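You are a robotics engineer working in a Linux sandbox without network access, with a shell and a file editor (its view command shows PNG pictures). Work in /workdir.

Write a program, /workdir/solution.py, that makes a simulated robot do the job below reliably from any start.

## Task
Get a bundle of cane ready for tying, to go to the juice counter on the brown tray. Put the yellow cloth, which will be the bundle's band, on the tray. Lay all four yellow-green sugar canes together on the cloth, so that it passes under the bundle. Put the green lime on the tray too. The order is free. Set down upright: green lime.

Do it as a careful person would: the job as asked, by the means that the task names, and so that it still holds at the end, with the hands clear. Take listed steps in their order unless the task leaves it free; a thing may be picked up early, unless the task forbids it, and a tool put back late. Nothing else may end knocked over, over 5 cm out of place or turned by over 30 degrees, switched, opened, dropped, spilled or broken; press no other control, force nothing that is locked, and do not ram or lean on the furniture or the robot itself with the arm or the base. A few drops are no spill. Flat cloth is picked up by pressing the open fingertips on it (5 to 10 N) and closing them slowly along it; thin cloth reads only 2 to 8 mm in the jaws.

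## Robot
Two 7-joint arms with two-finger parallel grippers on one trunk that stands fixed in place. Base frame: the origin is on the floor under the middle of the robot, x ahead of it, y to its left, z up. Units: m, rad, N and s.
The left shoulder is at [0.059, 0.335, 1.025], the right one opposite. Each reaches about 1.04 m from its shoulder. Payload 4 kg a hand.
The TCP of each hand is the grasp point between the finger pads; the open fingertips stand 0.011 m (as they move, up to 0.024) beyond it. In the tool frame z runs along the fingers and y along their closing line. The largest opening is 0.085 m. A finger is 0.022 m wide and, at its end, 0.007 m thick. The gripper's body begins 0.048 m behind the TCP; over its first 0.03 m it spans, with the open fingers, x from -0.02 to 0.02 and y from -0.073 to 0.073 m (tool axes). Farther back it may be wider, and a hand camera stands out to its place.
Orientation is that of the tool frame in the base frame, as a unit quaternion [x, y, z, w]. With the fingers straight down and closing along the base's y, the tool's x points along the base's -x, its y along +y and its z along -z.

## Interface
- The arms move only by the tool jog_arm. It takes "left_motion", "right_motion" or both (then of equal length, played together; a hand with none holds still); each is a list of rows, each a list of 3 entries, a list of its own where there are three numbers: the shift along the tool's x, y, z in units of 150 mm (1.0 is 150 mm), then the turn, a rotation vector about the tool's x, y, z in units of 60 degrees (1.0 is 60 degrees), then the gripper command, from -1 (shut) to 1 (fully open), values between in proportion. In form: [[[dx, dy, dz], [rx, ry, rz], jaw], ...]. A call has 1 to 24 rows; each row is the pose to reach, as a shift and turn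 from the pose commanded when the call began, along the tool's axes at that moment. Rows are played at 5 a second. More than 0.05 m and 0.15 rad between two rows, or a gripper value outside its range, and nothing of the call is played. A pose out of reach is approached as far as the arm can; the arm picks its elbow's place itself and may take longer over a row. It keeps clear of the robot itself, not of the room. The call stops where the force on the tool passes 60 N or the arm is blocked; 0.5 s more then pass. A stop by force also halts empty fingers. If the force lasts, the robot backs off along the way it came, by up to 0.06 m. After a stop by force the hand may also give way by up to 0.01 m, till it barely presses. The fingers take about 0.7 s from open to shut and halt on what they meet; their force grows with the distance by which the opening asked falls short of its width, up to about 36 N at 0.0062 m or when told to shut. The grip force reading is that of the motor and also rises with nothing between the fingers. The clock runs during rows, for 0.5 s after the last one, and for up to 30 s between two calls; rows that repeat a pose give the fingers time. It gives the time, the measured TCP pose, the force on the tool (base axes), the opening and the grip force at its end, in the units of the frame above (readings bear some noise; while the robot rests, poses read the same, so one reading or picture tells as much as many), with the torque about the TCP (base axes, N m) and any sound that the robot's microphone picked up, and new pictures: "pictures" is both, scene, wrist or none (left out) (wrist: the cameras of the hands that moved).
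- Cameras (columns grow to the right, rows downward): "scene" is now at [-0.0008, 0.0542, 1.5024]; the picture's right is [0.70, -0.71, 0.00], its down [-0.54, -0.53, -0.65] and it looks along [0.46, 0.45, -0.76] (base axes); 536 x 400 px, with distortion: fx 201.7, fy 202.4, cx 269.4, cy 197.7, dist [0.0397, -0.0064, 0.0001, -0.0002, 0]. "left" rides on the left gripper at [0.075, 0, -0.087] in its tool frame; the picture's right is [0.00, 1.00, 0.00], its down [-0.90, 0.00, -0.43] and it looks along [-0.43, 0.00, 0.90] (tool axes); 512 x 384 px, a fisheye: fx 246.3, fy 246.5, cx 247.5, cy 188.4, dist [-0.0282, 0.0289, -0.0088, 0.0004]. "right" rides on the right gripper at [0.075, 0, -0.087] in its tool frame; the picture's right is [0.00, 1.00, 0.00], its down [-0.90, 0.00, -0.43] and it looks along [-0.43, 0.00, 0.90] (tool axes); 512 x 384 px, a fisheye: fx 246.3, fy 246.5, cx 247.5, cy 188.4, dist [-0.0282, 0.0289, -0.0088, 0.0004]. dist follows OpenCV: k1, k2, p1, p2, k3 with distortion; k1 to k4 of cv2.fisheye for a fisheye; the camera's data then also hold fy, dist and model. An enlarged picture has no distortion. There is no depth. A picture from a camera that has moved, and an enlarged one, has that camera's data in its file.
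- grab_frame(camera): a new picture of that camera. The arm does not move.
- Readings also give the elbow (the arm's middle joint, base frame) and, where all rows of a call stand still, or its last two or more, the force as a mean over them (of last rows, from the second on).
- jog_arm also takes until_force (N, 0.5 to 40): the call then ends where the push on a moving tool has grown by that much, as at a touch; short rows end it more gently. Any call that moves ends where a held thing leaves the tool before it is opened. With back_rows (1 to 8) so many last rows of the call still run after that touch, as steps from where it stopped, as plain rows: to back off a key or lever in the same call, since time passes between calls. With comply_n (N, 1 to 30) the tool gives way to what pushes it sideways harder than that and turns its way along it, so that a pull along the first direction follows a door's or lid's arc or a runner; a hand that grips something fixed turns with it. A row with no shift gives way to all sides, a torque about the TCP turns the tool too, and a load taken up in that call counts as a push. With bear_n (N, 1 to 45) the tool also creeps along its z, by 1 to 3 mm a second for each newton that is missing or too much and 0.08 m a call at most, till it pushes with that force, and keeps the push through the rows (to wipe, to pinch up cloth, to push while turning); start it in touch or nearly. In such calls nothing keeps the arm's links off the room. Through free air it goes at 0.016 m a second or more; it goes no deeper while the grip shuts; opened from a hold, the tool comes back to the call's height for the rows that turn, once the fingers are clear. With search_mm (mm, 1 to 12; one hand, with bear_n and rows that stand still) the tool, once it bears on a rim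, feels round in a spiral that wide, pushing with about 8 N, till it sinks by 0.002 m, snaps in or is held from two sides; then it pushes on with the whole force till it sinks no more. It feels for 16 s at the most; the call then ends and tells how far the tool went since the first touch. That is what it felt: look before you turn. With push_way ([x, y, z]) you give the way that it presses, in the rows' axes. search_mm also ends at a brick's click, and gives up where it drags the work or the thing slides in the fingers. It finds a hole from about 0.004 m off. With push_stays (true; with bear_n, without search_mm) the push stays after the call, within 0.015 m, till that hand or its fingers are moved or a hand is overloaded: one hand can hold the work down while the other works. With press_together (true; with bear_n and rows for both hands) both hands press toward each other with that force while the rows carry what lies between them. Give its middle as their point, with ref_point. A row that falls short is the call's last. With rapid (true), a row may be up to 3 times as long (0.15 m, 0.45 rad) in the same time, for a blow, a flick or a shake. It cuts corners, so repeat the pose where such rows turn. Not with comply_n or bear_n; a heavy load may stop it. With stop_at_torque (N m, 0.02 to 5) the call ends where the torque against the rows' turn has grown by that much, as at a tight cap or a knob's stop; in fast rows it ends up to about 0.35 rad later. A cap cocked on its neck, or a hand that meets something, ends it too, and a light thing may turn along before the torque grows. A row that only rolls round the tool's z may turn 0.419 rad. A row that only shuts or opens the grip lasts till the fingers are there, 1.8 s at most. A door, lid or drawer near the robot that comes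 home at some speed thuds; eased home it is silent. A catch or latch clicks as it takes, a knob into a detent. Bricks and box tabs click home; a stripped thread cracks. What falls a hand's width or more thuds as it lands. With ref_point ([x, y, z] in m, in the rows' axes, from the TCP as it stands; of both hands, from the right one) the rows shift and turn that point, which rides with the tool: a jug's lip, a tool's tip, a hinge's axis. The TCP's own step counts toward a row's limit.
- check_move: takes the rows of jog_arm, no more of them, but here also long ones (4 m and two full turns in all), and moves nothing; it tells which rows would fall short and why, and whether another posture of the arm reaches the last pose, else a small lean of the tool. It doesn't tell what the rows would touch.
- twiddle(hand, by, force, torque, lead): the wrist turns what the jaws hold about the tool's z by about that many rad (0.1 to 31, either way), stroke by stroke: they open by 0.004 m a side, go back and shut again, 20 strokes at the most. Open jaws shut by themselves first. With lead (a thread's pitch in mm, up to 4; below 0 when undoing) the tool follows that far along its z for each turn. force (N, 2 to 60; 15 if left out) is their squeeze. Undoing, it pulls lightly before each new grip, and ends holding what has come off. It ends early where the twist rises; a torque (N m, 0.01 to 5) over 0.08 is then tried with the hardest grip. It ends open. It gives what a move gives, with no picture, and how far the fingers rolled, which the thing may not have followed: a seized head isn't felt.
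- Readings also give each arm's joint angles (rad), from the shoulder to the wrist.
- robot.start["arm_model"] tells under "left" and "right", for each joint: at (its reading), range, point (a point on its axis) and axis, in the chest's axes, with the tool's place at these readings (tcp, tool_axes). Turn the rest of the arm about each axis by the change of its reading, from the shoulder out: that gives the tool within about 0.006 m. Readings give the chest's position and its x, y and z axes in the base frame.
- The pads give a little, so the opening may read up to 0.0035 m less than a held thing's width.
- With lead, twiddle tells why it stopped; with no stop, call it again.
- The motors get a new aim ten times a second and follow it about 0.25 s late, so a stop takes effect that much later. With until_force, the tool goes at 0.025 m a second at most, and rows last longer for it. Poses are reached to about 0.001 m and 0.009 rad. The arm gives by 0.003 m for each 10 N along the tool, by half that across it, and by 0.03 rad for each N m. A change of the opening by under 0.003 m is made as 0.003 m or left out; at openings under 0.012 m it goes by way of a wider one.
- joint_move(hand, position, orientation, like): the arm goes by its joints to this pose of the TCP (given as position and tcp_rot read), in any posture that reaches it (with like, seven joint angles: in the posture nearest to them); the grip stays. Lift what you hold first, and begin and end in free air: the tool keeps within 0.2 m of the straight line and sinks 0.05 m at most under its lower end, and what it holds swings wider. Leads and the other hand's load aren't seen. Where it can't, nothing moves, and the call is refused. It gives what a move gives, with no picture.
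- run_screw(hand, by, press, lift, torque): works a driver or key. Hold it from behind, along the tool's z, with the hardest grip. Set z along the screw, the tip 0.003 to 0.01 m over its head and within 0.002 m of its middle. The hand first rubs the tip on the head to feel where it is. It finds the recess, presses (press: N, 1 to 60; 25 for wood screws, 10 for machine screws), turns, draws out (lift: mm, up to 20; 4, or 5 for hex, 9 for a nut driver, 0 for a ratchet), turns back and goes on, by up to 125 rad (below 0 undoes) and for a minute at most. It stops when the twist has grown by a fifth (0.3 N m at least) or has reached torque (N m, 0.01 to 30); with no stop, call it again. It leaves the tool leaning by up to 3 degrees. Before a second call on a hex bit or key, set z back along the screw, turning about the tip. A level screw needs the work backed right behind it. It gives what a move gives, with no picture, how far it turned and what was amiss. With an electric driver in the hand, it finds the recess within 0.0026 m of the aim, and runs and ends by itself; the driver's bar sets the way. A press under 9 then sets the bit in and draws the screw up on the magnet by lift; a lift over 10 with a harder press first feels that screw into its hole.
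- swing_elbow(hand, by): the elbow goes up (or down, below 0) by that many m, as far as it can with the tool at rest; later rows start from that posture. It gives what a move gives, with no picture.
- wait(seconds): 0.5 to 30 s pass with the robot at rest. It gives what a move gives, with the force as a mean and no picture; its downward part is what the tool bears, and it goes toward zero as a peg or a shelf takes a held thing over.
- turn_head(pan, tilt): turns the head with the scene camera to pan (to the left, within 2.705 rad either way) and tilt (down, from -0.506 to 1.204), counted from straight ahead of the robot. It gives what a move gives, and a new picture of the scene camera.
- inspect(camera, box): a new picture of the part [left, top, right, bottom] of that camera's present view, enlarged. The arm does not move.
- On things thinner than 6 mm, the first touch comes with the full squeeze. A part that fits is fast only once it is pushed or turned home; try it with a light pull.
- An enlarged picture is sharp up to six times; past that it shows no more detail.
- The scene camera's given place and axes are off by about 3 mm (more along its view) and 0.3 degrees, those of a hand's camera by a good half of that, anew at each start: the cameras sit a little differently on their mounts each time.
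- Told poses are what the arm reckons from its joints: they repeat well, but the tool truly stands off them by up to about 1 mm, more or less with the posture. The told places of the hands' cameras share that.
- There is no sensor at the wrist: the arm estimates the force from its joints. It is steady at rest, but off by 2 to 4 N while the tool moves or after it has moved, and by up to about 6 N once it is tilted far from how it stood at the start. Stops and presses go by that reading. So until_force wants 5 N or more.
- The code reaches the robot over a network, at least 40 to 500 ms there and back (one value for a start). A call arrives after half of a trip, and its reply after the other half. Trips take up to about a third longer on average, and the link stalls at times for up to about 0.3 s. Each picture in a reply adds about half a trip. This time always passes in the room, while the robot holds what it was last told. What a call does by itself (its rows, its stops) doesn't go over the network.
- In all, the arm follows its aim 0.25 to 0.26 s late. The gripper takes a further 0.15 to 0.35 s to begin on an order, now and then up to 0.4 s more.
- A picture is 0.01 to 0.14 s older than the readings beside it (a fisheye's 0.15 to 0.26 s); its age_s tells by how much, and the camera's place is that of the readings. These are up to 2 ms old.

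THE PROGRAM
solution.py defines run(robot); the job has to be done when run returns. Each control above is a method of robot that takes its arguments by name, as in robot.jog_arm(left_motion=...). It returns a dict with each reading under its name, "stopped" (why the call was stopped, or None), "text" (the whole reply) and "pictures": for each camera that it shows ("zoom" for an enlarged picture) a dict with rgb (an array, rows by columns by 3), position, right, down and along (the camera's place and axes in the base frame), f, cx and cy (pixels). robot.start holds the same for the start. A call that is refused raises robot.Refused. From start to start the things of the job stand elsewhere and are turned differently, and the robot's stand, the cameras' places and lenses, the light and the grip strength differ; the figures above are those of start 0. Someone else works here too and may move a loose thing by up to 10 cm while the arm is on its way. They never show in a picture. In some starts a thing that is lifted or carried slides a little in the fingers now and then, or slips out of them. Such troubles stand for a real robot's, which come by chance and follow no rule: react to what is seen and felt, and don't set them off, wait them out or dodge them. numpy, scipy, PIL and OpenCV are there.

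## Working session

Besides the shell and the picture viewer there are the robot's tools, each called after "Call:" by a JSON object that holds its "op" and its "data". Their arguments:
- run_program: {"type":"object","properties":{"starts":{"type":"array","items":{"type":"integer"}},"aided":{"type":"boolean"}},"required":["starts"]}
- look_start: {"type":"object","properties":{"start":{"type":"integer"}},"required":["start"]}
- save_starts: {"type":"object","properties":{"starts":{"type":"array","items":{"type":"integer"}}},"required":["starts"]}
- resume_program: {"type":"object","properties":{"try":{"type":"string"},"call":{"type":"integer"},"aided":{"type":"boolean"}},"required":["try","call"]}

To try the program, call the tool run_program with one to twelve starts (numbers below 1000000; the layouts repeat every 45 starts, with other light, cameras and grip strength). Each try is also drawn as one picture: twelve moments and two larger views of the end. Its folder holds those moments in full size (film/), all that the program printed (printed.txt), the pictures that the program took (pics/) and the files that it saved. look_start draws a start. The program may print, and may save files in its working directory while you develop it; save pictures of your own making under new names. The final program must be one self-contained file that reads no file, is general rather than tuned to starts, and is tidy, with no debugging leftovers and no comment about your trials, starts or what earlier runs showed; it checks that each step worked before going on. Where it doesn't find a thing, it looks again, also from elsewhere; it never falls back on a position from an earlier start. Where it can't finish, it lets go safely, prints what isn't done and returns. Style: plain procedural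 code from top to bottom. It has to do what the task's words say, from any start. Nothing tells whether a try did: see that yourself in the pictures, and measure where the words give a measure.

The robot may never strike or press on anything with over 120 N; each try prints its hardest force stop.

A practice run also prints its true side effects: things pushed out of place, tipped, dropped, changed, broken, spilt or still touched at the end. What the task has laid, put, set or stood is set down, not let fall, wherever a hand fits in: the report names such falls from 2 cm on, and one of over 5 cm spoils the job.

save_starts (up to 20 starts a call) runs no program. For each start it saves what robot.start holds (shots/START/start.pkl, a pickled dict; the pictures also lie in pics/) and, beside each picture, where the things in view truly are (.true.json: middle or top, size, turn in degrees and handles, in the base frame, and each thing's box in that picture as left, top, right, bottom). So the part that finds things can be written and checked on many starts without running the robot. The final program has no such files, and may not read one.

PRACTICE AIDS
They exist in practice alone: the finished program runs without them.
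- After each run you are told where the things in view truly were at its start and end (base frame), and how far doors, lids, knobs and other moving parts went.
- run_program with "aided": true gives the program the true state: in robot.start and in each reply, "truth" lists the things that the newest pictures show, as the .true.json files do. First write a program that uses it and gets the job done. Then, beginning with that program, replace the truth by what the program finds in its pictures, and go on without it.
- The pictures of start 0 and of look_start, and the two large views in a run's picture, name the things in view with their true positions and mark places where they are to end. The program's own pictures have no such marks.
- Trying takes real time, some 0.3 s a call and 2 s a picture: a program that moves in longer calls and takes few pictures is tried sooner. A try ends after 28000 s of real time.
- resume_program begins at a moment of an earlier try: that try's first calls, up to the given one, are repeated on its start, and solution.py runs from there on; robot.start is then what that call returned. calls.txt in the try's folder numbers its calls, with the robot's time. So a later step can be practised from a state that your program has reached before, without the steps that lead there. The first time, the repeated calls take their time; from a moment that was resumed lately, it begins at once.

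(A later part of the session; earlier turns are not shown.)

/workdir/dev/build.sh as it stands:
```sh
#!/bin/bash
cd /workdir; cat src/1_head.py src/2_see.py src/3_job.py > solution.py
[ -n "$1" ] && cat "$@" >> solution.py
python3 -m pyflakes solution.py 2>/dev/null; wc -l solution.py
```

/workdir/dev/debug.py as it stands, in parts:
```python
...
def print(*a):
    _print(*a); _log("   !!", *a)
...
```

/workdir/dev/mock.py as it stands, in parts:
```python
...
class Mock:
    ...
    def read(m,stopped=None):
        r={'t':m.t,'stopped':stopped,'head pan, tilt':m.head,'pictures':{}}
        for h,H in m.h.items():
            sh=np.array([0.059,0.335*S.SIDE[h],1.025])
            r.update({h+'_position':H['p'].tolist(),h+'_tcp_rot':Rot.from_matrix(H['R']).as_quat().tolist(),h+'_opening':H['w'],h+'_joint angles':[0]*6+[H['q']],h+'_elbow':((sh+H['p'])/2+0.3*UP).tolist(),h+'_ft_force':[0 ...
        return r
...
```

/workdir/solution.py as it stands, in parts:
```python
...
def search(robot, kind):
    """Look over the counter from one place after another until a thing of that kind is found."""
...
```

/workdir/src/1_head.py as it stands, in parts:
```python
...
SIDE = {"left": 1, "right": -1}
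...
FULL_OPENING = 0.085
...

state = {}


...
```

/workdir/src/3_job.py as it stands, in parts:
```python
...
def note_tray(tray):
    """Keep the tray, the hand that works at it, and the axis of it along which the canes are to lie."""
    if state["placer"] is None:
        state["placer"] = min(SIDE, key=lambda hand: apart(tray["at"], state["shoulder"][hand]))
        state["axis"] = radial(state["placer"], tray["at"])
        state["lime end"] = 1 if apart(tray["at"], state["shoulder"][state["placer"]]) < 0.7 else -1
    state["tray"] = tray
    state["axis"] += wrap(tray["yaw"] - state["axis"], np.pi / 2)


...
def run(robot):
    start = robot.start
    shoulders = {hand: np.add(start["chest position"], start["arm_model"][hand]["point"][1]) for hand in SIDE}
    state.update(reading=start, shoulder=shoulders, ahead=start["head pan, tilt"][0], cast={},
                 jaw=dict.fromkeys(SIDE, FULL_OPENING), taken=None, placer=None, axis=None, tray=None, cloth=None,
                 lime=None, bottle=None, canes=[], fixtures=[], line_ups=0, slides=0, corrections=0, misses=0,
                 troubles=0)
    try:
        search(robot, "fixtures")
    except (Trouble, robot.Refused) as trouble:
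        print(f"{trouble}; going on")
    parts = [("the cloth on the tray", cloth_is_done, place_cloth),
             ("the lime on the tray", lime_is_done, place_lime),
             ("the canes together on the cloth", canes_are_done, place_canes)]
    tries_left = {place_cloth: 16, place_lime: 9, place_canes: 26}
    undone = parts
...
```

View /tmp/v.png

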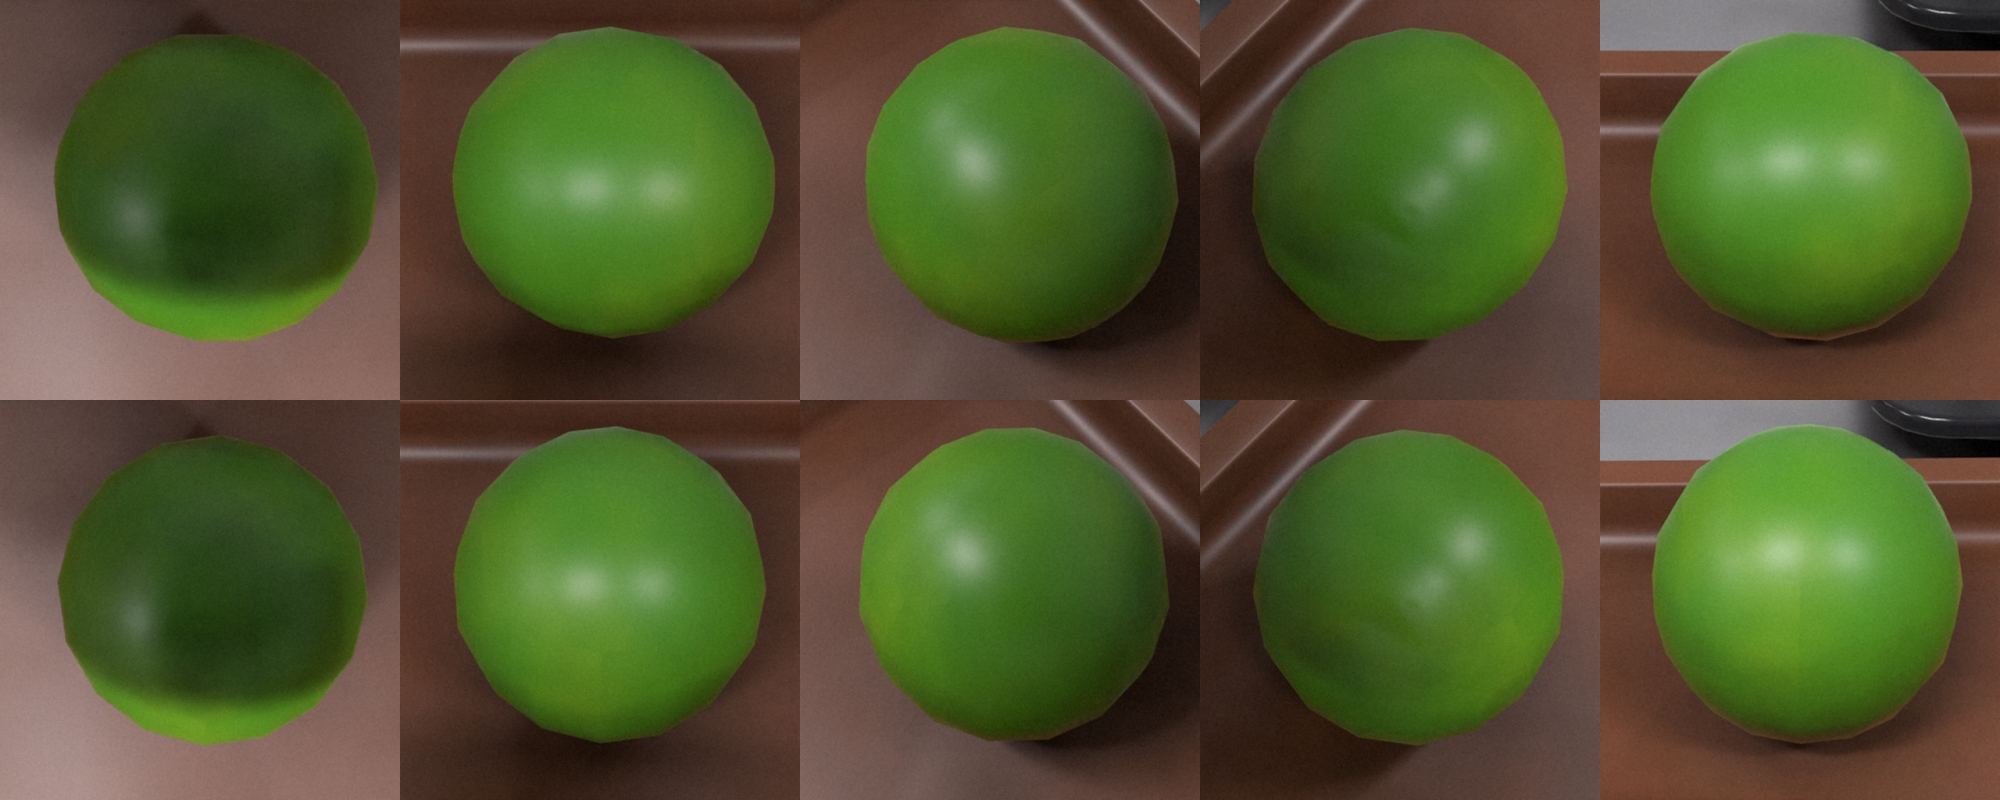

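```bash
cd /workdir; grep -nE 'L\[|!!|plan_carry|found_again|note_unknown' runs/023_start112/log.txt | cut -c1-200 | head -60
```

```text
5:   @ C[0.647, -0.002, 0.901] yNone tNone 1.0 T[0.643, 0.363, 0.904] y3.0 tNone  K[0.75, -0.16, 0.914] y-90.0 t90  K[0.75, -0.225, 0.914] y-90.0 t90  K[0.75, -0.29, 0.914] y-90.0 t90  K[0.75, -0.35, 
7:   # note_unknown T (0.644 0.368 -88|1.00 0.00) C (0.652 0.001 88|0.99 0.01) area 1.02 L (0.993 -0.164 -1|0.95 0.05) K (0.757 -0.221 0|1.00 0.00) (0.758 -0.156 0|1.00 0.00) (0.757 -0.347 0|0.99 0.01
12:   # found_again (0.649 -0.002 88|0.94 0.01)
22:   # found_again (0.659 -0.003 23|0.98 0.01)
27:   # found_again (0.658 -0.004 23|0.78 0.01)
38:   # found_again (0.692 0.147 32|0.96 0.04)
47:   # plan_carry right h=0.08 t=1.04 s=0.1 room=0.003 (0.744 0.012 0|0.00 0.00)
48:   # plan_carry right h=0.01 t=0.30 s=1.5 room=0.039 (0.721 0.000 2|0.00 0.00)
50:   # found_again (0.750 -0.160 -0|0.96 0.04)
51:   # plan_carry right h=-0.01 t=0.30 s=1.5 room=0.043 (0.716 -0.002 2|0.00 0.00)
53:   # found_again (0.749 -0.160 -1|0.85 0.03)
63:   # plan_carry right h=-0.42 t=1.25 s=0.6 room=0.033 (0.781 -0.101 0|0.00 0.00)
64:   # plan_carry right h=-0.42 t=1.25 s=0.6 room=0.033 (0.781 -0.101 0|0.00 0.00)
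66:   # found_again (0.987 -0.167 -0|0.99 0.01)
67:   # plan_carry right h=-0.32 t=1.15 s=0.7 room=0.010 (0.781 -0.104 0|0.00 0.00)
69:   @ L[1.055, -0.11, 0.926] y108.0 t0 
70:   # found_again (1.054 -0.110 1|1.00 0.00)
71:   # plan_carry False
72:   !! no hand gets at the lime; looking again
77:   # note_unknown T (0.646 0.364 -87|0.54 0.00) C (0.669 0.294 81|0.97 0.02) area 0.99 L (1.062 -0.104 1|0.93 0.07) K (0.716 -0.002 2|0.85 0.03) (0.748 -0.290 -1|0.67 0.01) (0.749 -0.225 -1|0.52 0.
80:   # plan_carry False
81:   # plan_carry left h=0.04 t=0.40 s=1.4 room=0.193 (0.647 0.358 2|0.00 0.00)
83:   # found_again (0.719 -0.002 2|0.99 0.01)
84:   # plan_carry left h=0.03 t=0.40 s=1.4 room=0.191 (0.647 0.358 2|0.00 0.00)
86:   # found_again (0.720 -0.002 2|0.84 0.02)
96:   # plan_carry right h=0.22 t=1.25 s=0.1 room=0.021 (0.750 0.031 0|0.00 0.00)
97:   # plan_carry right h=0.22 t=1.25 s=0.1 room=0.021 (0.750 0.031 0|0.00 0.00)
99:   # found_again (1.056 -0.110 -0|1.00 0.00)
100:   # plan_carry right h=0.12 t=1.25 s=0.1 room=0.024 (0.750 0.028 0|0.00 0.00)
102:   # found_again (1.054 -0.110 -1|0.99 0.01)
112:   @ L[0.752, 0.029, 0.926] y129.0 t0 
114:   # plan_carry left h=-0.42 t=0.40 s=1.4 room=0.075 (0.681 0.490 0|0.00 0.00)
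115:   # plan_carry left h=-0.42 t=0.40 s=1.4 room=0.075 (0.681 0.490 0|0.00 0.00)
117:   # found_again (0.752 0.029 -0|0.99 0.01)
118:   # plan_carry left h=-0.42 t=0.40 s=1.4 room=0.075 (0.681 0.490 0|0.00 0.00)
120:   # found_again (0.752 0.029 -0|0.98 0.02)
128:   @ L[0.682, 0.49, 0.93] y169.0 t0 
130:   # plan_carry right h=-0.01 t=0.30 s=1.5 room=0.040 (0.707 -0.003 3|0.00 0.00)
132:   # found_again (0.751 -0.224 -0|0.97 0.03)
133:   # plan_carry right h=-0.01 t=0.30 s=1.5 room=0.038 (0.708 -0.003 3|0.00 0.00)
135:   # found_again (0.750 -0.226 -0|0.83 0.04)
145:   # plan_carry left h=0.04 t=0.40 s=1.4 room=0.198 (0.649 0.319 3|0.00 0.00)
147:   # found_again (0.711 -0.002 2|0.99 0.01)
148:   # plan_carry left h=0.03 t=0.40 s=1.4 room=0.196 (0.649 0.319 3|0.00 0.00)
150:   # found_again (0.712 -0.002 2|0.84 0.02)
160:   # plan_carry right h=-0.01 t=0.30 s=1.5 room=0.080 (0.699 0.007 2|0.00 0.00)
162:   # found_again (0.751 -0.290 -0|0.95 0.05)
163:   # plan_carry right h=-0.01 t=0.30 s=1.5 room=0.079 (0.700 0.007 2|0.00 0.00)
165:   # found_again (0.750 -0.291 -0|0.83 0.05)
175:   # plan_carry left h=0.04 t=0.30 s=1.5 room=0.193 (0.650 0.279 3|0.00 0.00)
177:   # found_again (0.703 0.008 2|0.98 0.02)
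178:   # plan_carry left h=0.04 t=0.30 s=1.5 room=0.191 (0.650 0.279 3|0.00 0.00)
180:   # found_again (0.704 0.008 2|0.85 0.02)
190:   # plan_carry right h=-0.01 t=0.30 s=1.5 room=0.127 (0.695 0.003 2|0.00 0.00)
192:   # found_again (0.751 -0.350 -0|0.94 0.06)
193:   # plan_carry right h=-0.01 t=0.30 s=1.5 room=0.125 (0.696 0.003 2|0.00 0.00)
195:   # found_again (0.749 -0.350 -0|0.82 0.06)
206:   # plan_carry left h=0.04 t=0.30 s=1.5 room=0.198 (0.652 0.236 2|0.00 0.00)
208:   # found_again (0.700 0.004 2|0.98 0.02)
209:   # plan_carry left h=0.03 t=0.30 s=1.5 room=0.194 (0.652 0.236 2|0.00 0.00)
```

View /workdir/runs/023_start112/film.png

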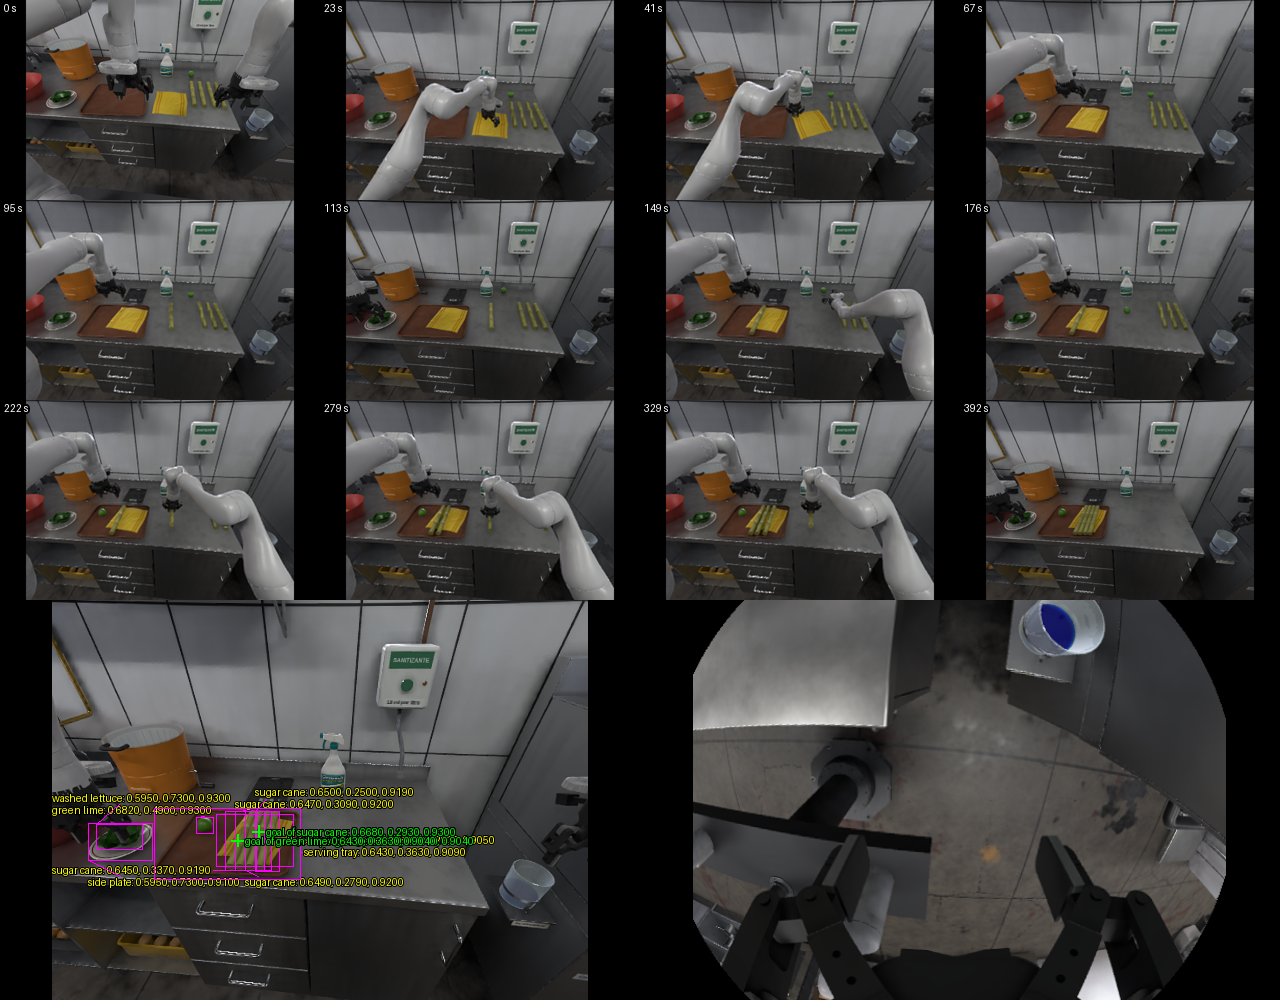

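```bash
cd /workdir; sh dev/build.sh; python3 - <<'E'
import re,ast
s=open('solution.py').read()
t=ast.parse(s)
names=[]
for n in t.body:
    if isinstance(n,ast.Assign):
        for x in ast.walk(n.targets[0]):
            if isinstance(x,ast.Name): names.append(x.id)
    elif isinstance(n,(ast.FunctionDef,ast.ClassDef)): names.append(n.name)
print('unused',[n for n in names if len(re.findall(r'\b'+n+r'\b',s))<2])
print('long',[i+1 for i,l in enumerate(s.splitlines()) if len(l)>120])
print('state keys',sorted(set(re.findall(r'state\["([^"]+)"\]',s))))
print([ (i+1,l.strip()) for i,l in enumerate(s.splitlines()) if re.search(r'open\(|truth|import|print\(',l)])
L=s.splitlines()
for i,l in enumerate(L):
    if l.startswith('# ---'): print(i+1,repr(L[i-2]),repr(L[i-1]),l[60:],repr(L[i+1]))
E
grep -n '  # ' solution.py | cut -c1-170; python3 -m pycodestyle --max-line-length=120 solution.py 2>&1 | head; tail -c 200 solution.py
```

```text
1266 solution.py
unused ['run']
long []
state keys ['ahead', 'axis', 'bottle', 'canes', 'cast', 'cloth', 'corrections', 'fixtures', 'jaw', 'lime', 'lime end', 'line_ups', 'misses', 'placer', 'reading', 'shoulder', 'slides', 'taken', 'tray', 'troubles']
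[(11, 'from itertools import permutations'), (13, 'import cv2'), (14, 'import numpy as np'), (15, 'from scipy.ndimage import gaussian_filter1d'), (16, 'from scipy.optimize import least_squares'), (17, 'from scipy.spatial.transform import Rotation'), (326, 'print(f"the {hand} arm keeps its posture: {refusal}")'), (1221, 'print(f"{trouble}; setting it down here")'), (1238, 'print(f"{trouble}; going on")'), (1259, 'print(f"{trouble}; looking again")'), (1265, 'print(f"the hands could not be drawn back: {trouble}")'), (1266, 'print("not done: " + ", ".join(name for name, _, _ in undone) if undone else "done")')]
78 '' '' ------ geometry ''
135 '' '' ------ moving ''
349 '' '' ------ seeing ''
662 '' '' ------ keeping track of the things ''
775 '' '' ------ the places on the tray ''
869 '' '' ------ the cloth ''
970 '' '' ------ carrying a cane or the lime ''
1210 '' '' ------ the job ''
53:HAND_BALLS = np.array([  # x, y, z in the tool frame and radius: fingers, knuckles, cameras, body, wrist
63:LEAST_ROOM = -0.02  # the boxes and balls that stand for the things and the hand are generous
65:SLOT_PITCH = 0.042  # a cane and room for a finger
431:    warm = (red > np.maximum(0.255 - 0.3 * yellow, -0.08)) | (rgb[..., 0] > 244)  # overexposure clips the red
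551:    weights = mask * np.where(view["deep brown"], 1.0, 0.25)  # reflections in the counter are paler
984:    stretch = 0.07 * max(0, tilt - MOST_TILT)  # a flat hand holds higher up and nearer the tips
1066:                if is_lime and tilt > 0.9:  # level, under the spout
1091:    if not width - 0.009 < opening_of(hand) < width + 0.0003:  # any wider, and something else is in the jaws too
1124:        if plan["room"] < (LEAST_ROOM if stage else LEAST_ROOM - 0.03):  # a first look may show more room
python3.13: No module named pycodestyle
    except (Trouble, robot.Refused) as trouble:
        print(f"the hands could not be drawn back: {trouble}")
    print("not done: " + ", ".join(name for name, _, _ in undone) if undone else "done")
```

```bash
cd /workdir; sed -i 's/"lime end"/"lime_end"/g' src/3_job.py; python3 - <<'E'
p='src/1_head.py'; s=open(p).read()
s=s.replace('state = {}\n','state = {}  # the last reading, the things as last seen, and counts of the attempts made\n'); open(p,'w').write(s)
p='src/3_job.py'; s=open(p).read()
old='''                 jaw=dict.fromkeys(SIDE, FULL_OPENING), taken=None, placer=None, axis=None, tray=None, cloth=None,
                 lime=None, bottle=None, canes=[], fixtures=[], line_ups=0, slides=0, corrections=0, misses=0,
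                 troubles=0)
'''
new='''                 jaw=dict.fromkeys(SIDE, FULL_OPENING), taken=None, placer=None, axis=None, lime_end=None,
                 tray=None, cloth=None, lime=None, bottle=None, canes=[], fixtures=[],
                 line_ups=0, slides=0, corrections=0, misses=0, troubles=0)
'''
assert old in s; open(p,'w').write(s.replace(old,new))
E
sh dev/build.sh; python3 -c "import ast;ast.parse(open('/workdir/solution.py').read())"; cp solution.py dev/solution_026.py
```

```text
1266 solution.py
```

Call:
{"op": "run_program", "data": {"starts": [30,31,32,33,34,35,36,37,38,39]}}

```text
start 30: the program ran to its end; ended at 353 s after 132 calls; force stops 0; side effects: none; picture: runs/026_start30/film.png
truly, at the start (base frame, m): yellow wiping cloth middle [0.647, 0.048, 0.901], its own corners [[0.536, 0.163, 0.901], [0.531, -0.055, 0.902], [0.751, -0.062, 0.901], [0.756, 0.156, 0.902]], 100% lying open; tray1 top [0.626, 0.41, 0.904], turned 10.0 degrees; sugar cane middle [0.75, -0.11, 0.914], turned -90.0 degrees; sugar cane middle [0.75, -0.175, 0.914], turned -90.0 degrees; sugar cane middle [0.75, -0.24, 0.914], turned -90.0 degrees; sugar cane middle [0.75, -0.3, 0.914], turned -90.0 degrees; green lime middle [0.935, -0.1, 0.926], turned 88.0 degrees; serving tray middle [0.626, 0.41, 0.909], turned 10.0 degrees
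truly, at the end (base frame, m): yellow wiping cloth middle [0.637, 0.351, 0.905], its own corners [[0.506, 0.423, 0.905], [0.542, 0.245, 0.906], [0.759, 0.279, 0.905], [0.719, 0.466, 0.905]], 89% lying open; tray1 top [0.626, 0.41, 0.904], turned 10.0 degrees; sugar cane middle [0.628, 0.395, 0.919], turned -81.0 degrees; sugar cane middle [0.635, 0.367, 0.919], turned -81.0 degrees; sugar cane middle [0.64, 0.339, 0.919], turned -81.0 degrees; sugar cane middle [0.644, 0.309, 0.919], turned -81.0 degrees; green lime middle [0.649, 0.543, 0.93], turned 138.0 degrees; washed lettuce middle [0.595, 0.78, 0.93], turned -109.0 degrees; side plate middle [0.595, 0.78, 0.91], turned 27.0 degrees; serving tray middle [0.626, 0.41, 0.909], turned 10.0 degrees
truly, parts that move: kitchen scale tare button slides from 0 (shut) to 2 (open) mm: -0 at the start, -0 to -0 on the way, -0 at the end; vegetable bench top drawer slides from 0 (shut) to 432 (open) mm: 0 at the start, 0 to 0 on the way, 0 at the end; salad spinner crank turns from 0 (shut) to 360 (open) degrees: 0 at the start, 0 to 0 on the way, 0 at the end; vegetable bench middle drawer slides from 0 (shut) to 432 (open) mm: 0 at the start, 0 to 0 on the way, 0 at the end; sanitiser dispenser button slides from 0 (shut) to 4 (open) mm: -0 at the start, -0 to -0 on the way, -0 at the end; salad spinner basket turns from 0 (shut) to 360 (open) degrees: 0 at the start, 0 to 0 on the way, 0 at the end
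done

start 31: the program ran to its end; ended at 299 s after 117 calls; force stops 0; side effects: none; picture: runs/026_start31/film.png
truly, at the start (base frame, m): yellow wiping cloth middle [0.647, -0.002, 0.901], its own corners [[0.536, 0.112, 0.901], [0.531, -0.106, 0.902], [0.751, -0.112, 0.901], [0.756, 0.106, 0.902]], 100% lying open; tray1 top [0.66, 0.34, 0.904], turned 180.0 degrees; sugar cane middle [0.75, -0.16, 0.914], turned -90.0 degrees; sugar cane middle [0.75, -0.225, 0.914], turned -90.0 degrees; sugar cane middle [0.75, -0.29, 0.914], turned -90.0 degrees; sugar cane middle [0.75, -0.35, 0.914], turned -90.0 degrees; green lime middle [0.837, 0.057, 0.926], turned 132.0 degrees; serving tray middle [0.66, 0.34, 0.909], turned 180.0 degrees
truly, at the end (base frame, m): yellow wiping cloth middle [0.683, 0.268, 0.905], its own corners [[0.584, 0.377, 0.905], [0.554, 0.195, 0.906], [0.771, 0.156, 0.905], [0.802, 0.354, 0.907]], 93% lying open; tray1 top [0.66, 0.34, 0.904], turned 180.0 degrees; sugar cane middle [0.662, 0.319, 0.919], turned -90.0 degrees; sugar cane middle [0.661, 0.291, 0.919], turned -90.0 degrees; sugar cane middle [0.665, 0.262, 0.919], turned -90.0 degrees; sugar cane middle [0.664, 0.233, 0.919], turned -90.0 degrees; green lime middle [0.703, 0.467, 0.93], turned 162.0 degrees; washed lettuce middle [0.595, 0.73, 0.93], turned -109.0 degrees; side plate middle [0.595, 0.73, 0.91], turned 27.0 degrees; serving tray middle [0.66, 0.34, 0.909], turned 180.0 degrees
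truly, parts that move: kitchen scale tare button slides from 0 (shut) to 2 (open) mm: -0 at the start, -0 to -0 on the way, -0 at the end; vegetable bench top drawer slides from 0 (shut) to 432 (open) mm: 0 at the start, 0 to 0 on the way, 0 at the end; salad spinner crank turns from 0 (shut) to 360 (open) degrees: 0 at the start, 0 to 0 on the way, 0 at the end; spray bottle trigger turns from 0 (shut) to 20 (open) degrees: -0 at the start, -0 to -0 on the way, -0 at the end; sanitiser dispenser button slides from 0 (shut) to 4 (open) mm: -0 at the start, -0 to -0 on the way, -0 at the end; salad spinner basket turns from 0 (shut) to 360 (open) degrees: 0 at the start, 0 to 0 on the way, 0 at the end; salad spinner lid turns from 0 (shut) to 85 (open) degrees: -0 at the start, -0 to -0 on the way, -0 at the end
done

start 32: the program ran to its end; ended at 372 s after 133 calls; force stops 0; side effects: none; picture: runs/026_start32/film.png
truly, at the start (base frame, m): yellow wiping cloth middle [0.647, -0.002, 0.901], its own corners [[0.536, 0.113, 0.901], [0.531, -0.105, 0.902], [0.751, -0.112, 0.901], [0.756, 0.106, 0.902]], 100% lying open; tray1 top [0.661, 0.368, 0.904], turned 179.0 degrees; sugar cane middle [0.75, -0.16, 0.914], turned -90.0 degrees; sugar cane middle [0.75, -0.225, 0.914], turned -90.0 degrees; sugar cane middle [0.75, -0.29, 0.914], turned -90.0 degrees; sugar cane middle [0.75, -0.35, 0.914], turned -90.0 degrees; green lime middle [0.977, -0.202, 0.926], turned 153.0 degrees; serving tray middle [0.661, 0.368, 0.909], turned 179.0 degrees
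truly, at the end (base frame, m): yellow wiping cloth middle [0.661, 0.302, 0.905], its own corners [[0.551, 0.402, 0.905], [0.547, 0.216, 0.906], [0.767, 0.209, 0.905], [0.762, 0.399, 0.906]], 87% lying open; tray1 top [0.661, 0.368, 0.904], turned 179.0 degrees; sugar cane middle [0.662, 0.347, 0.92], turned -91.0 degrees; sugar cane middle [0.662, 0.318, 0.919], turned -91.0 degrees; sugar cane middle [0.661, 0.289, 0.919], turned -91.0 degrees; sugar cane middle [0.66, 0.26, 0.919], turned -91.0 degrees; green lime middle [0.712, 0.491, 0.93], turned 178.0 degrees; washed lettuce middle [0.595, 0.73, 0.93], turned -109.0 degrees; side plate middle [0.595, 0.73, 0.91], turned 27.0 degrees; serving tray middle [0.661, 0.368, 0.909], turned 179.0 degrees
truly, parts that move: kitchen scale tare button slides from 0 (shut) to 2 (open) mm: -0 at the start, -0 to -0 on the way, -0 at the end; vegetable bench top drawer slides from 0 (shut) to 432 (open) mm: 0 at the start, 0 to 0 on the way, 0 at the end; salad spinner crank turns from 0 (shut) to 360 (open) degrees: 0 at the start, 0 to 0 on the way, 0 at the end; vegetable bench middle drawer slides from 0 (shut) to 432 (open) mm: 0 at the start, 0 to 0 on the way, 0 at the end; sanitiser dispenser button slides from 0 (shut) to 4 (open) mm: -0 at the start, -0 to -0 on the way, -0 at the end; spray bottle trigger turns from 0 (shut) to 20 (open) degrees: -0 at the start, -0 to -0 on the way, -0 at the end; salad spinner basket turns from 0 (shut) to 360 (open) degrees: 0 at the start, 0 to 0 on the way, 0 at the end; salad spinner lid turns from 0 (shut) to 85 (open) degrees: -0 at the start, -0 to -0 on the way, -0 at the end
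done

start 33: the program ran to its end; ended at 334 s after 114 calls; force stops 0; side effects: none; picture: runs/026_start33/film.png
truly, at the start (base frame, m): yellow wiping cloth middle [0.697, -0.002, 0.901], its own corners [[0.586, 0.112, 0.901], [0.581, -0.106, 0.902], [0.801, -0.112, 0.901], [0.806, 0.106, 0.902]], 100% lying open; tray1 top [0.71, 0.34, 0.904], turned 180.0 degrees; sugar cane middle [0.8, -0.16, 0.914], turned -90.0 degrees; sugar cane middle [0.8, -0.225, 0.914], turned -90.0 degrees; sugar cane middle [0.8, -0.29, 0.914], turned -90.0 degrees; sugar cane middle [0.8, -0.35, 0.914], turned -90.0 degrees; green lime middle [0.891, 0.085, 0.926], turned 35.0 degrees
truly, at the end (base frame, m): yellow wiping cloth middle [0.733, 0.282, 0.905], its own corners [[0.626, 0.384, 0.905], [0.61, 0.202, 0.906], [0.828, 0.175, 0.905], [0.845, 0.373, 0.906]], 91% lying open; tray1 top [0.71, 0.34, 0.904], turned 180.0 degrees; sugar cane middle [0.715, 0.334, 0.919], turned -91.0 degrees; sugar cane middle [0.714, 0.305, 0.919], turned -91.0 degrees; sugar cane middle [0.713, 0.276, 0.919], turned -91.0 degrees; sugar cane middle [0.717, 0.247, 0.919], turned -91.0 degrees; green lime middle [0.752, 0.47, 0.93], turned 64.0 degrees; washed lettuce middle [0.645, 0.73, 0.93], turned -109.0 degrees; side plate middle [0.645, 0.73, 0.91], turned 27.0 degrees; serving tray middle [0.71, 0.34, 0.909], turned 180.0 degrees
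truly, parts that move: kitchen scale tare button slides from 0 (shut) to 2 (open) mm: -0 at the start, -0 to -0 on the way, -0 at the end; vegetable bench top drawer slides from 0 (shut) to 432 (open) mm: 0 at the start, 0 to 0 on the way, 0 at the end; salad spinner crank turns from 0 (shut) to 360 (open) degrees: 0 at the start, 0 to 0 on the way, 0 at the end; spray bottle trigger turns from 0 (shut) to 20 (open) degrees: -0 at the start, -0 to -0 on the way, -0 at the end; salad spinner basket turns from 0 (shut) to 360 (open) degrees: 0 at the start, 0 to 0 on the way, 0 at the end; salad spinner lid turns from 0 (shut) to 85 (open) degrees: -0 at the start, -0 to -0 on the way, -0 at the end; sanitiser dispenser button slides from 0 (shut) to 4 (open) mm: -0 at the start, -0 to -0 on the way, -0 at the end
done

start 34: the program ran to its end; ended at 326 s after 123 calls; force stops 0; side effects: none; picture: runs/026_start34/film.png
truly, at the start (base frame, m): yellow wiping cloth middle [0.647, -0.002, 0.901], its own corners [[0.536, 0.112, 0.901], [0.531, -0.106, 0.902], [0.751, -0.112, 0.901], [0.756, 0.106, 0.902]], 100% lying open; tray1 top [0.611, 0.362, 0.904], turned 87.0 degrees; sugar cane middle [0.75, -0.16, 0.914], turned -90.0 degrees; sugar cane middle [0.75, -0.225, 0.914], turned -90.0 degrees; sugar cane middle [0.75, -0.29, 0.914], turned -90.0 degrees; sugar cane middle [0.75, -0.35, 0.914], turned -90.0 degrees; green lime middle [0.915, -0.05, 0.926], turned 93.0 degrees; serving tray middle [0.611, 0.362, 0.909], turned 87.0 degrees
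truly, at the end (base frame, m): yellow wiping cloth middle [0.571, 0.371, 0.905], its own corners [[0.458, 0.471, 0.905], [0.457, 0.283, 0.906], [0.676, 0.276, 0.905], [0.676, 0.465, 0.906]], 90% lying open; tray1 top [0.611, 0.362, 0.904], turned 87.0 degrees; sugar cane middle [0.576, 0.416, 0.919], turned -94.0 degrees; sugar cane middle [0.574, 0.388, 0.919], turned -94.0 degrees; sugar cane middle [0.574, 0.359, 0.919], turned -94.0 degrees; sugar cane middle [0.572, 0.33, 0.919], turned -94.0 degrees; green lime middle [0.759, 0.431, 0.93], turned 121.0 degrees; washed lettuce middle [0.595, 0.73, 0.93], turned -109.0 degrees; side plate middle [0.595, 0.73, 0.91], turned 27.0 degrees; serving tray middle [0.611, 0.362, 0.909], turned 87.0 degrees
truly, parts that move: kitchen scale tare button slides from 0 (shut) to 2 (open) mm: -0 at the start, -0 to -0 on the way, -0 at the end; vegetable bench top drawer slides from 0 (shut) to 432 (open) mm: 0 at the start, 0 to 0 on the way, 0 at the end; salad spinner crank turns from 0 (shut) to 360 (open) degrees: 0 at the start, 0 to 0 on the way, 0 at the end; vegetable bench middle drawer slides from 0 (shut) to 432 (open) mm: 0 at the start, 0 to 0 on the way, 0 at the end; spray bottle trigger turns from 0 (shut) to 20 (open) degrees: -0 at the start, -0 to -0 on the way, -0 at the end; sanitiser dispenser button slides from 0 (shut) to 4 (open) mm: -0 at the start, -0 to -0 on the way, -0 at the end; salad spinner basket turns from 0 (shut) to 360 (open) degrees: 0 at the start, 0 to 0 on the way, 0 at the end; salad spinner lid turns from 0 (shut) to 85 (open) degrees: -0 at the start, -0 to -0 on the way, -0 at the end
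done

start 35: the program ran to its end; ended at 314 s after 119 calls; force stops 0; side effects: none; picture: runs/026_start35/film.png
truly, at the start (base frame, m): yellow wiping cloth middle [0.647, -0.052, 0.901], its own corners [[0.536, 0.063, 0.901], [0.531, -0.155, 0.902], [0.751, -0.162, 0.901], [0.756, 0.056, 0.902]], 100% lying open; tray1 top [0.66, 0.29, 0.904], turned -180.0 degrees; sugar cane middle [0.75, -0.21, 0.914], turned -90.0 degrees; sugar cane middle [0.75, -0.275, 0.914], turned -90.0 degrees; sugar cane middle [0.75, -0.34, 0.914], turned -90.0 degrees; sugar cane middle [0.75, -0.4, 0.914], turned -90.0 degrees; green lime middle [0.888, -0.107, 0.926], turned 52.0 degrees; serving tray middle [0.66, 0.29, 0.909], turned -180.0 degrees
truly, at the end (base frame, m): yellow wiping cloth middle [0.661, 0.225, 0.905], its own corners [[0.548, 0.321, 0.905], [0.55, 0.134, 0.906], [0.769, 0.137, 0.905], [0.763, 0.321, 0.906]], 88% lying open; tray1 top [0.66, 0.29, 0.904], turned 180.0 degrees; sugar cane middle [0.661, 0.272, 0.919], turned -89.0 degrees; sugar cane middle [0.66, 0.243, 0.919], turned -89.0 degrees; sugar cane middle [0.661, 0.213, 0.919], turned -90.0 degrees; sugar cane middle [0.661, 0.185, 0.919], turned -90.0 degrees; green lime middle [0.705, 0.413, 0.93], turned 82.0 degrees; washed lettuce middle [0.595, 0.68, 0.93], turned -109.0 degrees; side plate middle [0.595, 0.68, 0.91], turned 27.0 degrees; serving tray middle [0.66, 0.29, 0.909], turned 180.0 degrees
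truly, parts that move: kitchen scale tare button slides from 0 (shut) to 2 (open) mm: -0 at the start, -0 to -0 on the way, -0 at the end; vegetable bench top drawer slides from 0 (shut) to 432 (open) mm: 0 at the start, 0 to 0 on the way, 0 at the end; spray bottle trigger turns from 0 (shut) to 20 (open) degrees: -0 at the start, -0 to -0 on the way, -0 at the end; salad spinner crank turns from 0 (shut) to 360 (open) degrees: 0 at the start, 0 to 0 on the way, 0 at the end; sanitiser dispenser button slides from 0 (shut) to 4 (open) mm: -0 at the start, -0 to -0 on the way, -0 at the end; salad spinner basket turns from 0 (shut) to 360 (open) degrees: 0 at the start, 0 to 0 on the way, 0 at the end; salad spinner lid turns from 0 (shut) to 85 (open) degrees: -0 at the start, -0 to -0 on the way, -0 at the end
done

start 36: the program ran to its end; ended at 288 s after 113 calls; force stops 0; side effects: none; picture: runs/026_start36/film.png
truly, at the start (base frame, m): yellow wiping cloth middle [0.697, -0.002, 0.901], its own corners [[0.586, 0.113, 0.901], [0.581, -0.105, 0.902], [0.801, -0.112, 0.901], [0.806, 0.106, 0.902]], 100% lying open; tray1 top [0.699, 0.378, 0.904], turned 176.0 degrees; sugar cane middle [0.8, -0.16, 0.914], turned -90.0 degrees; sugar cane middle [0.8, -0.225, 0.914], turned -90.0 degrees; sugar cane middle [0.8, -0.29, 0.914], turned -90.0 degrees; sugar cane middle [0.8, -0.35, 0.914], turned -90.0 degrees; green lime middle [0.938, -0.001, 0.926], turned -124.0 degrees; serving tray middle [0.699, 0.378, 0.909], turned 176.0 degrees
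truly, at the end (base frame, m): yellow wiping cloth middle [0.633, -0.088, 0.91], its own corners [[0.489, -0.017, 0.916], [0.593, -0.204, 0.902], [0.772, -0.14, 0.902], [0.671, 0.012, 0.906]], 68% lying open; tray1 top [0.678, 0.124, 0.904], turned 158.0 degrees; sugar cane middle [0.805, -0.163, 0.914], turned -90.0 degrees; sugar cane middle [0.8, -0.225, 0.914], turned -90.0 degrees; sugar cane middle [0.8, -0.29, 0.914], turned -90.0 degrees; sugar cane middle [0.8, -0.35, 0.914], turned -90.0 degrees; green lime middle [0.764, 0.224, 0.93], turned -115.0 degrees; washed lettuce middle [0.645, 0.73, 0.93], turned -109.0 degrees; side plate middle [0.645, 0.73, 0.91], turned 27.0 degrees
truly, parts that move: kitchen scale tare button slides from 0 (shut) to 2 (open) mm: -0 at the start, -0 to -0 on the way, -0 at the end; vegetable bench top drawer slides from 0 (shut) to 432 (open) mm: 0 at the start, 0 to 0 on the way, 0 at the end; spray bottle trigger turns from 0 (shut) to 20 (open) degrees: -0 at the start, -0 to -0 on the way, -0 at the end; salad spinner crank turns from 0 (shut) to 360 (open) degrees: 0 at the start, 0 to 0 on the way, 0 at the end; vegetable bench door turns from 0 (shut) to 95 (open) degrees: 0 at the start, 0 to 0 on the way, 0 at the end; sanitiser dispenser button slides from 0 (shut) to 4 (open) mm: -0 at the start, -0 to -0 on the way, -0 at the end
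something is under the fingertips; looking again
something is under the fingertips; looking again
something is under the fingertips; looking again
something is under the fingertips; looking again
something is under the fingertips; looking again
something is under the fingertips; looking again
something is under the fingertips; looking again
something is under the fingertips; looking again
something is under the fingertips; looking again
something is under the fingertips; looking again
something is under the fingertips; looking again
something is under the fingertips; looking again
not done: the cloth on the tray, the canes together on the cloth

start 37: the program ran to its end; ended at 338 s after 120 calls; force stops 0; side effects: none; picture: runs/026_start37/film.png
truly, at the start (base frame, m): yellow wiping cloth middle [0.697, -0.002, 0.901], its own corners [[0.586, 0.112, 0.901], [0.581, -0.106, 0.902], [0.801, -0.112, 0.901], [0.806, 0.106, 0.902]], 100% lying open; tray1 top [0.71, 0.34, 0.904], turned 180.0 degrees; sugar cane middle [0.8, -0.16, 0.914], turned -90.0 degrees; sugar cane middle [0.8, -0.225, 0.914], turned -90.0 degrees; sugar cane middle [0.8, -0.29, 0.914], turned -90.0 degrees; sugar cane middle [0.8, -0.35, 0.914], turned -90.0 degrees
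truly, at the end (base frame, m): yellow wiping cloth middle [0.71, 0.293, 0.906], its own corners [[0.595, 0.38, 0.905], [0.596, 0.213, 0.906], [0.816, 0.209, 0.905], [0.814, 0.385, 0.906]], 83% lying open; tray1 top [0.71, 0.34, 0.904], turned 180.0 degrees; sugar cane middle [0.71, 0.328, 0.919], turned -90.0 degrees; sugar cane middle [0.711, 0.299, 0.919], turned -90.0 degrees; sugar cane middle [0.71, 0.269, 0.919], turned -91.0 degrees; sugar cane middle [0.711, 0.24, 0.919], turned -91.0 degrees; green lime middle [0.753, 0.467, 0.93], turned -84.0 degrees; washed lettuce middle [0.645, 0.73, 0.93], turned -109.0 degrees; side plate middle [0.645, 0.73, 0.91], turned 27.0 degrees; serving tray middle [0.71, 0.34, 0.909], turned 180.0 degrees
truly, parts that move: kitchen scale tare button slides from 0 (shut) to 2 (open) mm: -0 at the start, -0 to -0 on the way, -0 at the end; vegetable bench top drawer slides from 0 (shut) to 432 (open) mm: 0 at the start, 0 to 0 on the way, 0 at the end; salad spinner crank turns from 0 (shut) to 360 (open) degrees: 0 at the start, 0 to 0 on the way, 0 at the end; spray bottle trigger turns from 0 (shut) to 20 (open) degrees: -0 at the start, -0 to -0 on the way, -0 at the end; salad spinner basket turns from 0 (shut) to 360 (open) degrees: 0 at the start, 0 to 0 on the way, 0 at the end; salad spinner lid turns from 0 (shut) to 85 (open) degrees: -0 at the start, -0 to -0 on the way, -0 at the end; sanitiser dispenser button slides from 0 (shut) to 4 (open) mm: -0 at the start, -0 to -0 on the way, -0 at the end
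done

start 38: the program ran to its end; ended at 498 s after 193 calls; force stops 0; side effects: none; picture: runs/026_start38/film.png
truly, at the start (base frame, m): yellow wiping cloth middle [0.647, -0.002, 0.901], its own corners [[0.536, 0.113, 0.901], [0.531, -0.105, 0.902], [0.751, -0.112, 0.901], [0.756, 0.106, 0.902]], 100% lying open; tray1 top [0.66, 0.34, 0.904], turned -180.0 degrees; sugar cane middle [0.75, -0.16, 0.914], turned -90.0 degrees; sugar cane middle [0.75, -0.225, 0.914], turned -90.0 degrees; sugar cane middle [0.75, -0.29, 0.914], turned -90.0 degrees; sugar cane middle [0.75, -0.35, 0.914], turned -90.0 degrees; green lime middle [0.972, -0.175, 0.926], turned -139.0 degrees
truly, at the end (base frame, m): yellow wiping cloth middle [0.66, 0.279, 0.905], its own corners [[0.542, 0.369, 0.905], [0.55, 0.188, 0.906], [0.77, 0.19, 0.905], [0.76, 0.38, 0.906]], 89% lying open; tray1 top [0.66, 0.34, 0.904], turned 180.0 degrees; sugar cane middle [0.663, 0.324, 0.919], turned -89.0 degrees; sugar cane middle [0.664, 0.295, 0.919], turned -89.0 degrees; sugar cane middle [0.665, 0.266, 0.919], turned -89.0 degrees; sugar cane middle [0.664, 0.238, 0.919], turned -89.0 degrees; green lime middle [0.701, 0.466, 0.93], turned -50.0 degrees; washed lettuce middle [0.595, 0.73, 0.93], turned -109.0 degrees; side plate middle [0.595, 0.73, 0.91], turned 27.0 degrees; serving tray middle [0.66, 0.34, 0.909], turned 180.0 degrees
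truly, parts that move: kitchen scale tare button slides from 0 (shut) to 2 (open) mm: -0 at the start, -0 to -0 on the way, -0 at the end; vegetable bench top drawer slides from 0 (shut) to 432 (open) mm: 0 at the start, 0 to 0 on the way, 0 at the end; salad spinner crank turns from 0 (shut) to 360 (open) degrees: 0 at the start, 0 to 0 on the way, 0 at the end; sanitiser dispenser button slides from 0 (shut) to 4 (open) mm: -0 at the start, -0 to -0 on the way, -0 at the end; spray bottle trigger turns from 0 (shut) to 20 (open) degrees: -0 at the start, -0 to -0 on the way, -0 at the end; salad spinner basket turns from 0 (shut) to 360 (open) degrees: 0 at the start, 0 to 0 on the way, 0 at the end; salad spinner lid turns from 0 (shut) to 85 (open) degrees: -0 at the start, -0 to -0 on the way, -0 at the end
the right arm keeps its posture: it found no way there; nothing moved
the right arm keeps its posture: it found no way there; nothing moved
the right hand fell short; looking again
the right arm keeps its posture: it found no way there; nothing moved
the right hand fell short; looking again
the right arm keeps its posture: it found no way there; nothing moved
the right hand fell short; looking again
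the right arm keeps its posture: it found no way there; nothing moved
the right hand fell short; looking again
the right arm keeps its posture: it found no way there; nothing moved
the right hand fell short; looking again
done

start 39: the program ran to its end; ended at 307 s after 114 calls; force stops 0; side effects: none; picture: runs/026_start39/film.png
truly, at the start (base frame, m): yellow wiping cloth middle [0.647, -0.002, 0.901], its own corners [[0.536, 0.113, 0.901], [0.531, -0.105, 0.902], [0.751, -0.112, 0.901], [0.756, 0.106, 0.902]], 100% lying open; tray1 top [0.66, 0.34, 0.904], turned -180.0 degrees; sugar cane middle [0.75, -0.16, 0.914], turned -90.0 degrees; sugar cane middle [0.75, -0.225, 0.914], turned -90.0 degrees; sugar cane middle [0.75, -0.29, 0.914], turned -90.0 degrees; sugar cane middle [0.75, -0.35, 0.914], turned -90.0 degrees; green lime middle [0.864, 0.064, 0.926], turned 78.0 degrees
truly, at the end (base frame, m): yellow wiping cloth middle [0.682, 0.27, 0.905], its own corners [[0.578, 0.37, 0.905], [0.557, 0.195, 0.906], [0.775, 0.163, 0.905], [0.794, 0.362, 0.906]], 89% lying open; tray1 top [0.66, 0.34, 0.904], turned 180.0 degrees; sugar cane middle [0.664, 0.318, 0.919], turned -90.0 degrees; sugar cane middle [0.664, 0.289, 0.919], turned -90.0 degrees; sugar cane middle [0.661, 0.26, 0.919], turned -90.0 degrees; sugar cane middle [0.662, 0.232, 0.919], turned -90.0 degrees; green lime middle [0.703, 0.468, 0.93], turned 111.0 degrees; washed lettuce middle [0.595, 0.73, 0.93], turned -109.0 degrees; side plate middle [0.595, 0.73, 0.91], turned 27.0 degrees; serving tray middle [0.66, 0.34, 0.909], turned 180.0 degrees
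truly, parts that move: kitchen scale tare button slides from 0 (shut) to 2 (open) mm: -0 at the start, -0 to -0 on the way, -0 at the end; vegetable bench top drawer slides from 0 (shut) to 432 (open) mm: 0 at the start, 0 to 0 on the way, 0 at the end; spray bottle trigger turns from 0 (shut) to 20 (open) degrees: -0 at the start, -0 to -0 on the way, -0 at the end; salad spinner crank turns from 0 (shut) to 360 (open) degrees: 0 at the start, 0 to 0 on the way, 0 at the end; sanitiser dispenser button slides from 0 (shut) to 4 (open) mm: -0 at the start, -0 to -0 on the way, -0 at the end; salad spinner basket turns from 0 (shut) to 360 (open) degrees: 0 at the start, 0 to 0 on the way, 0 at the end; salad spinner lid turns from 0 (shut) to 85 (open) degrees: -0 at the start, -0 to -0 on the way, -0 at the end
done
```

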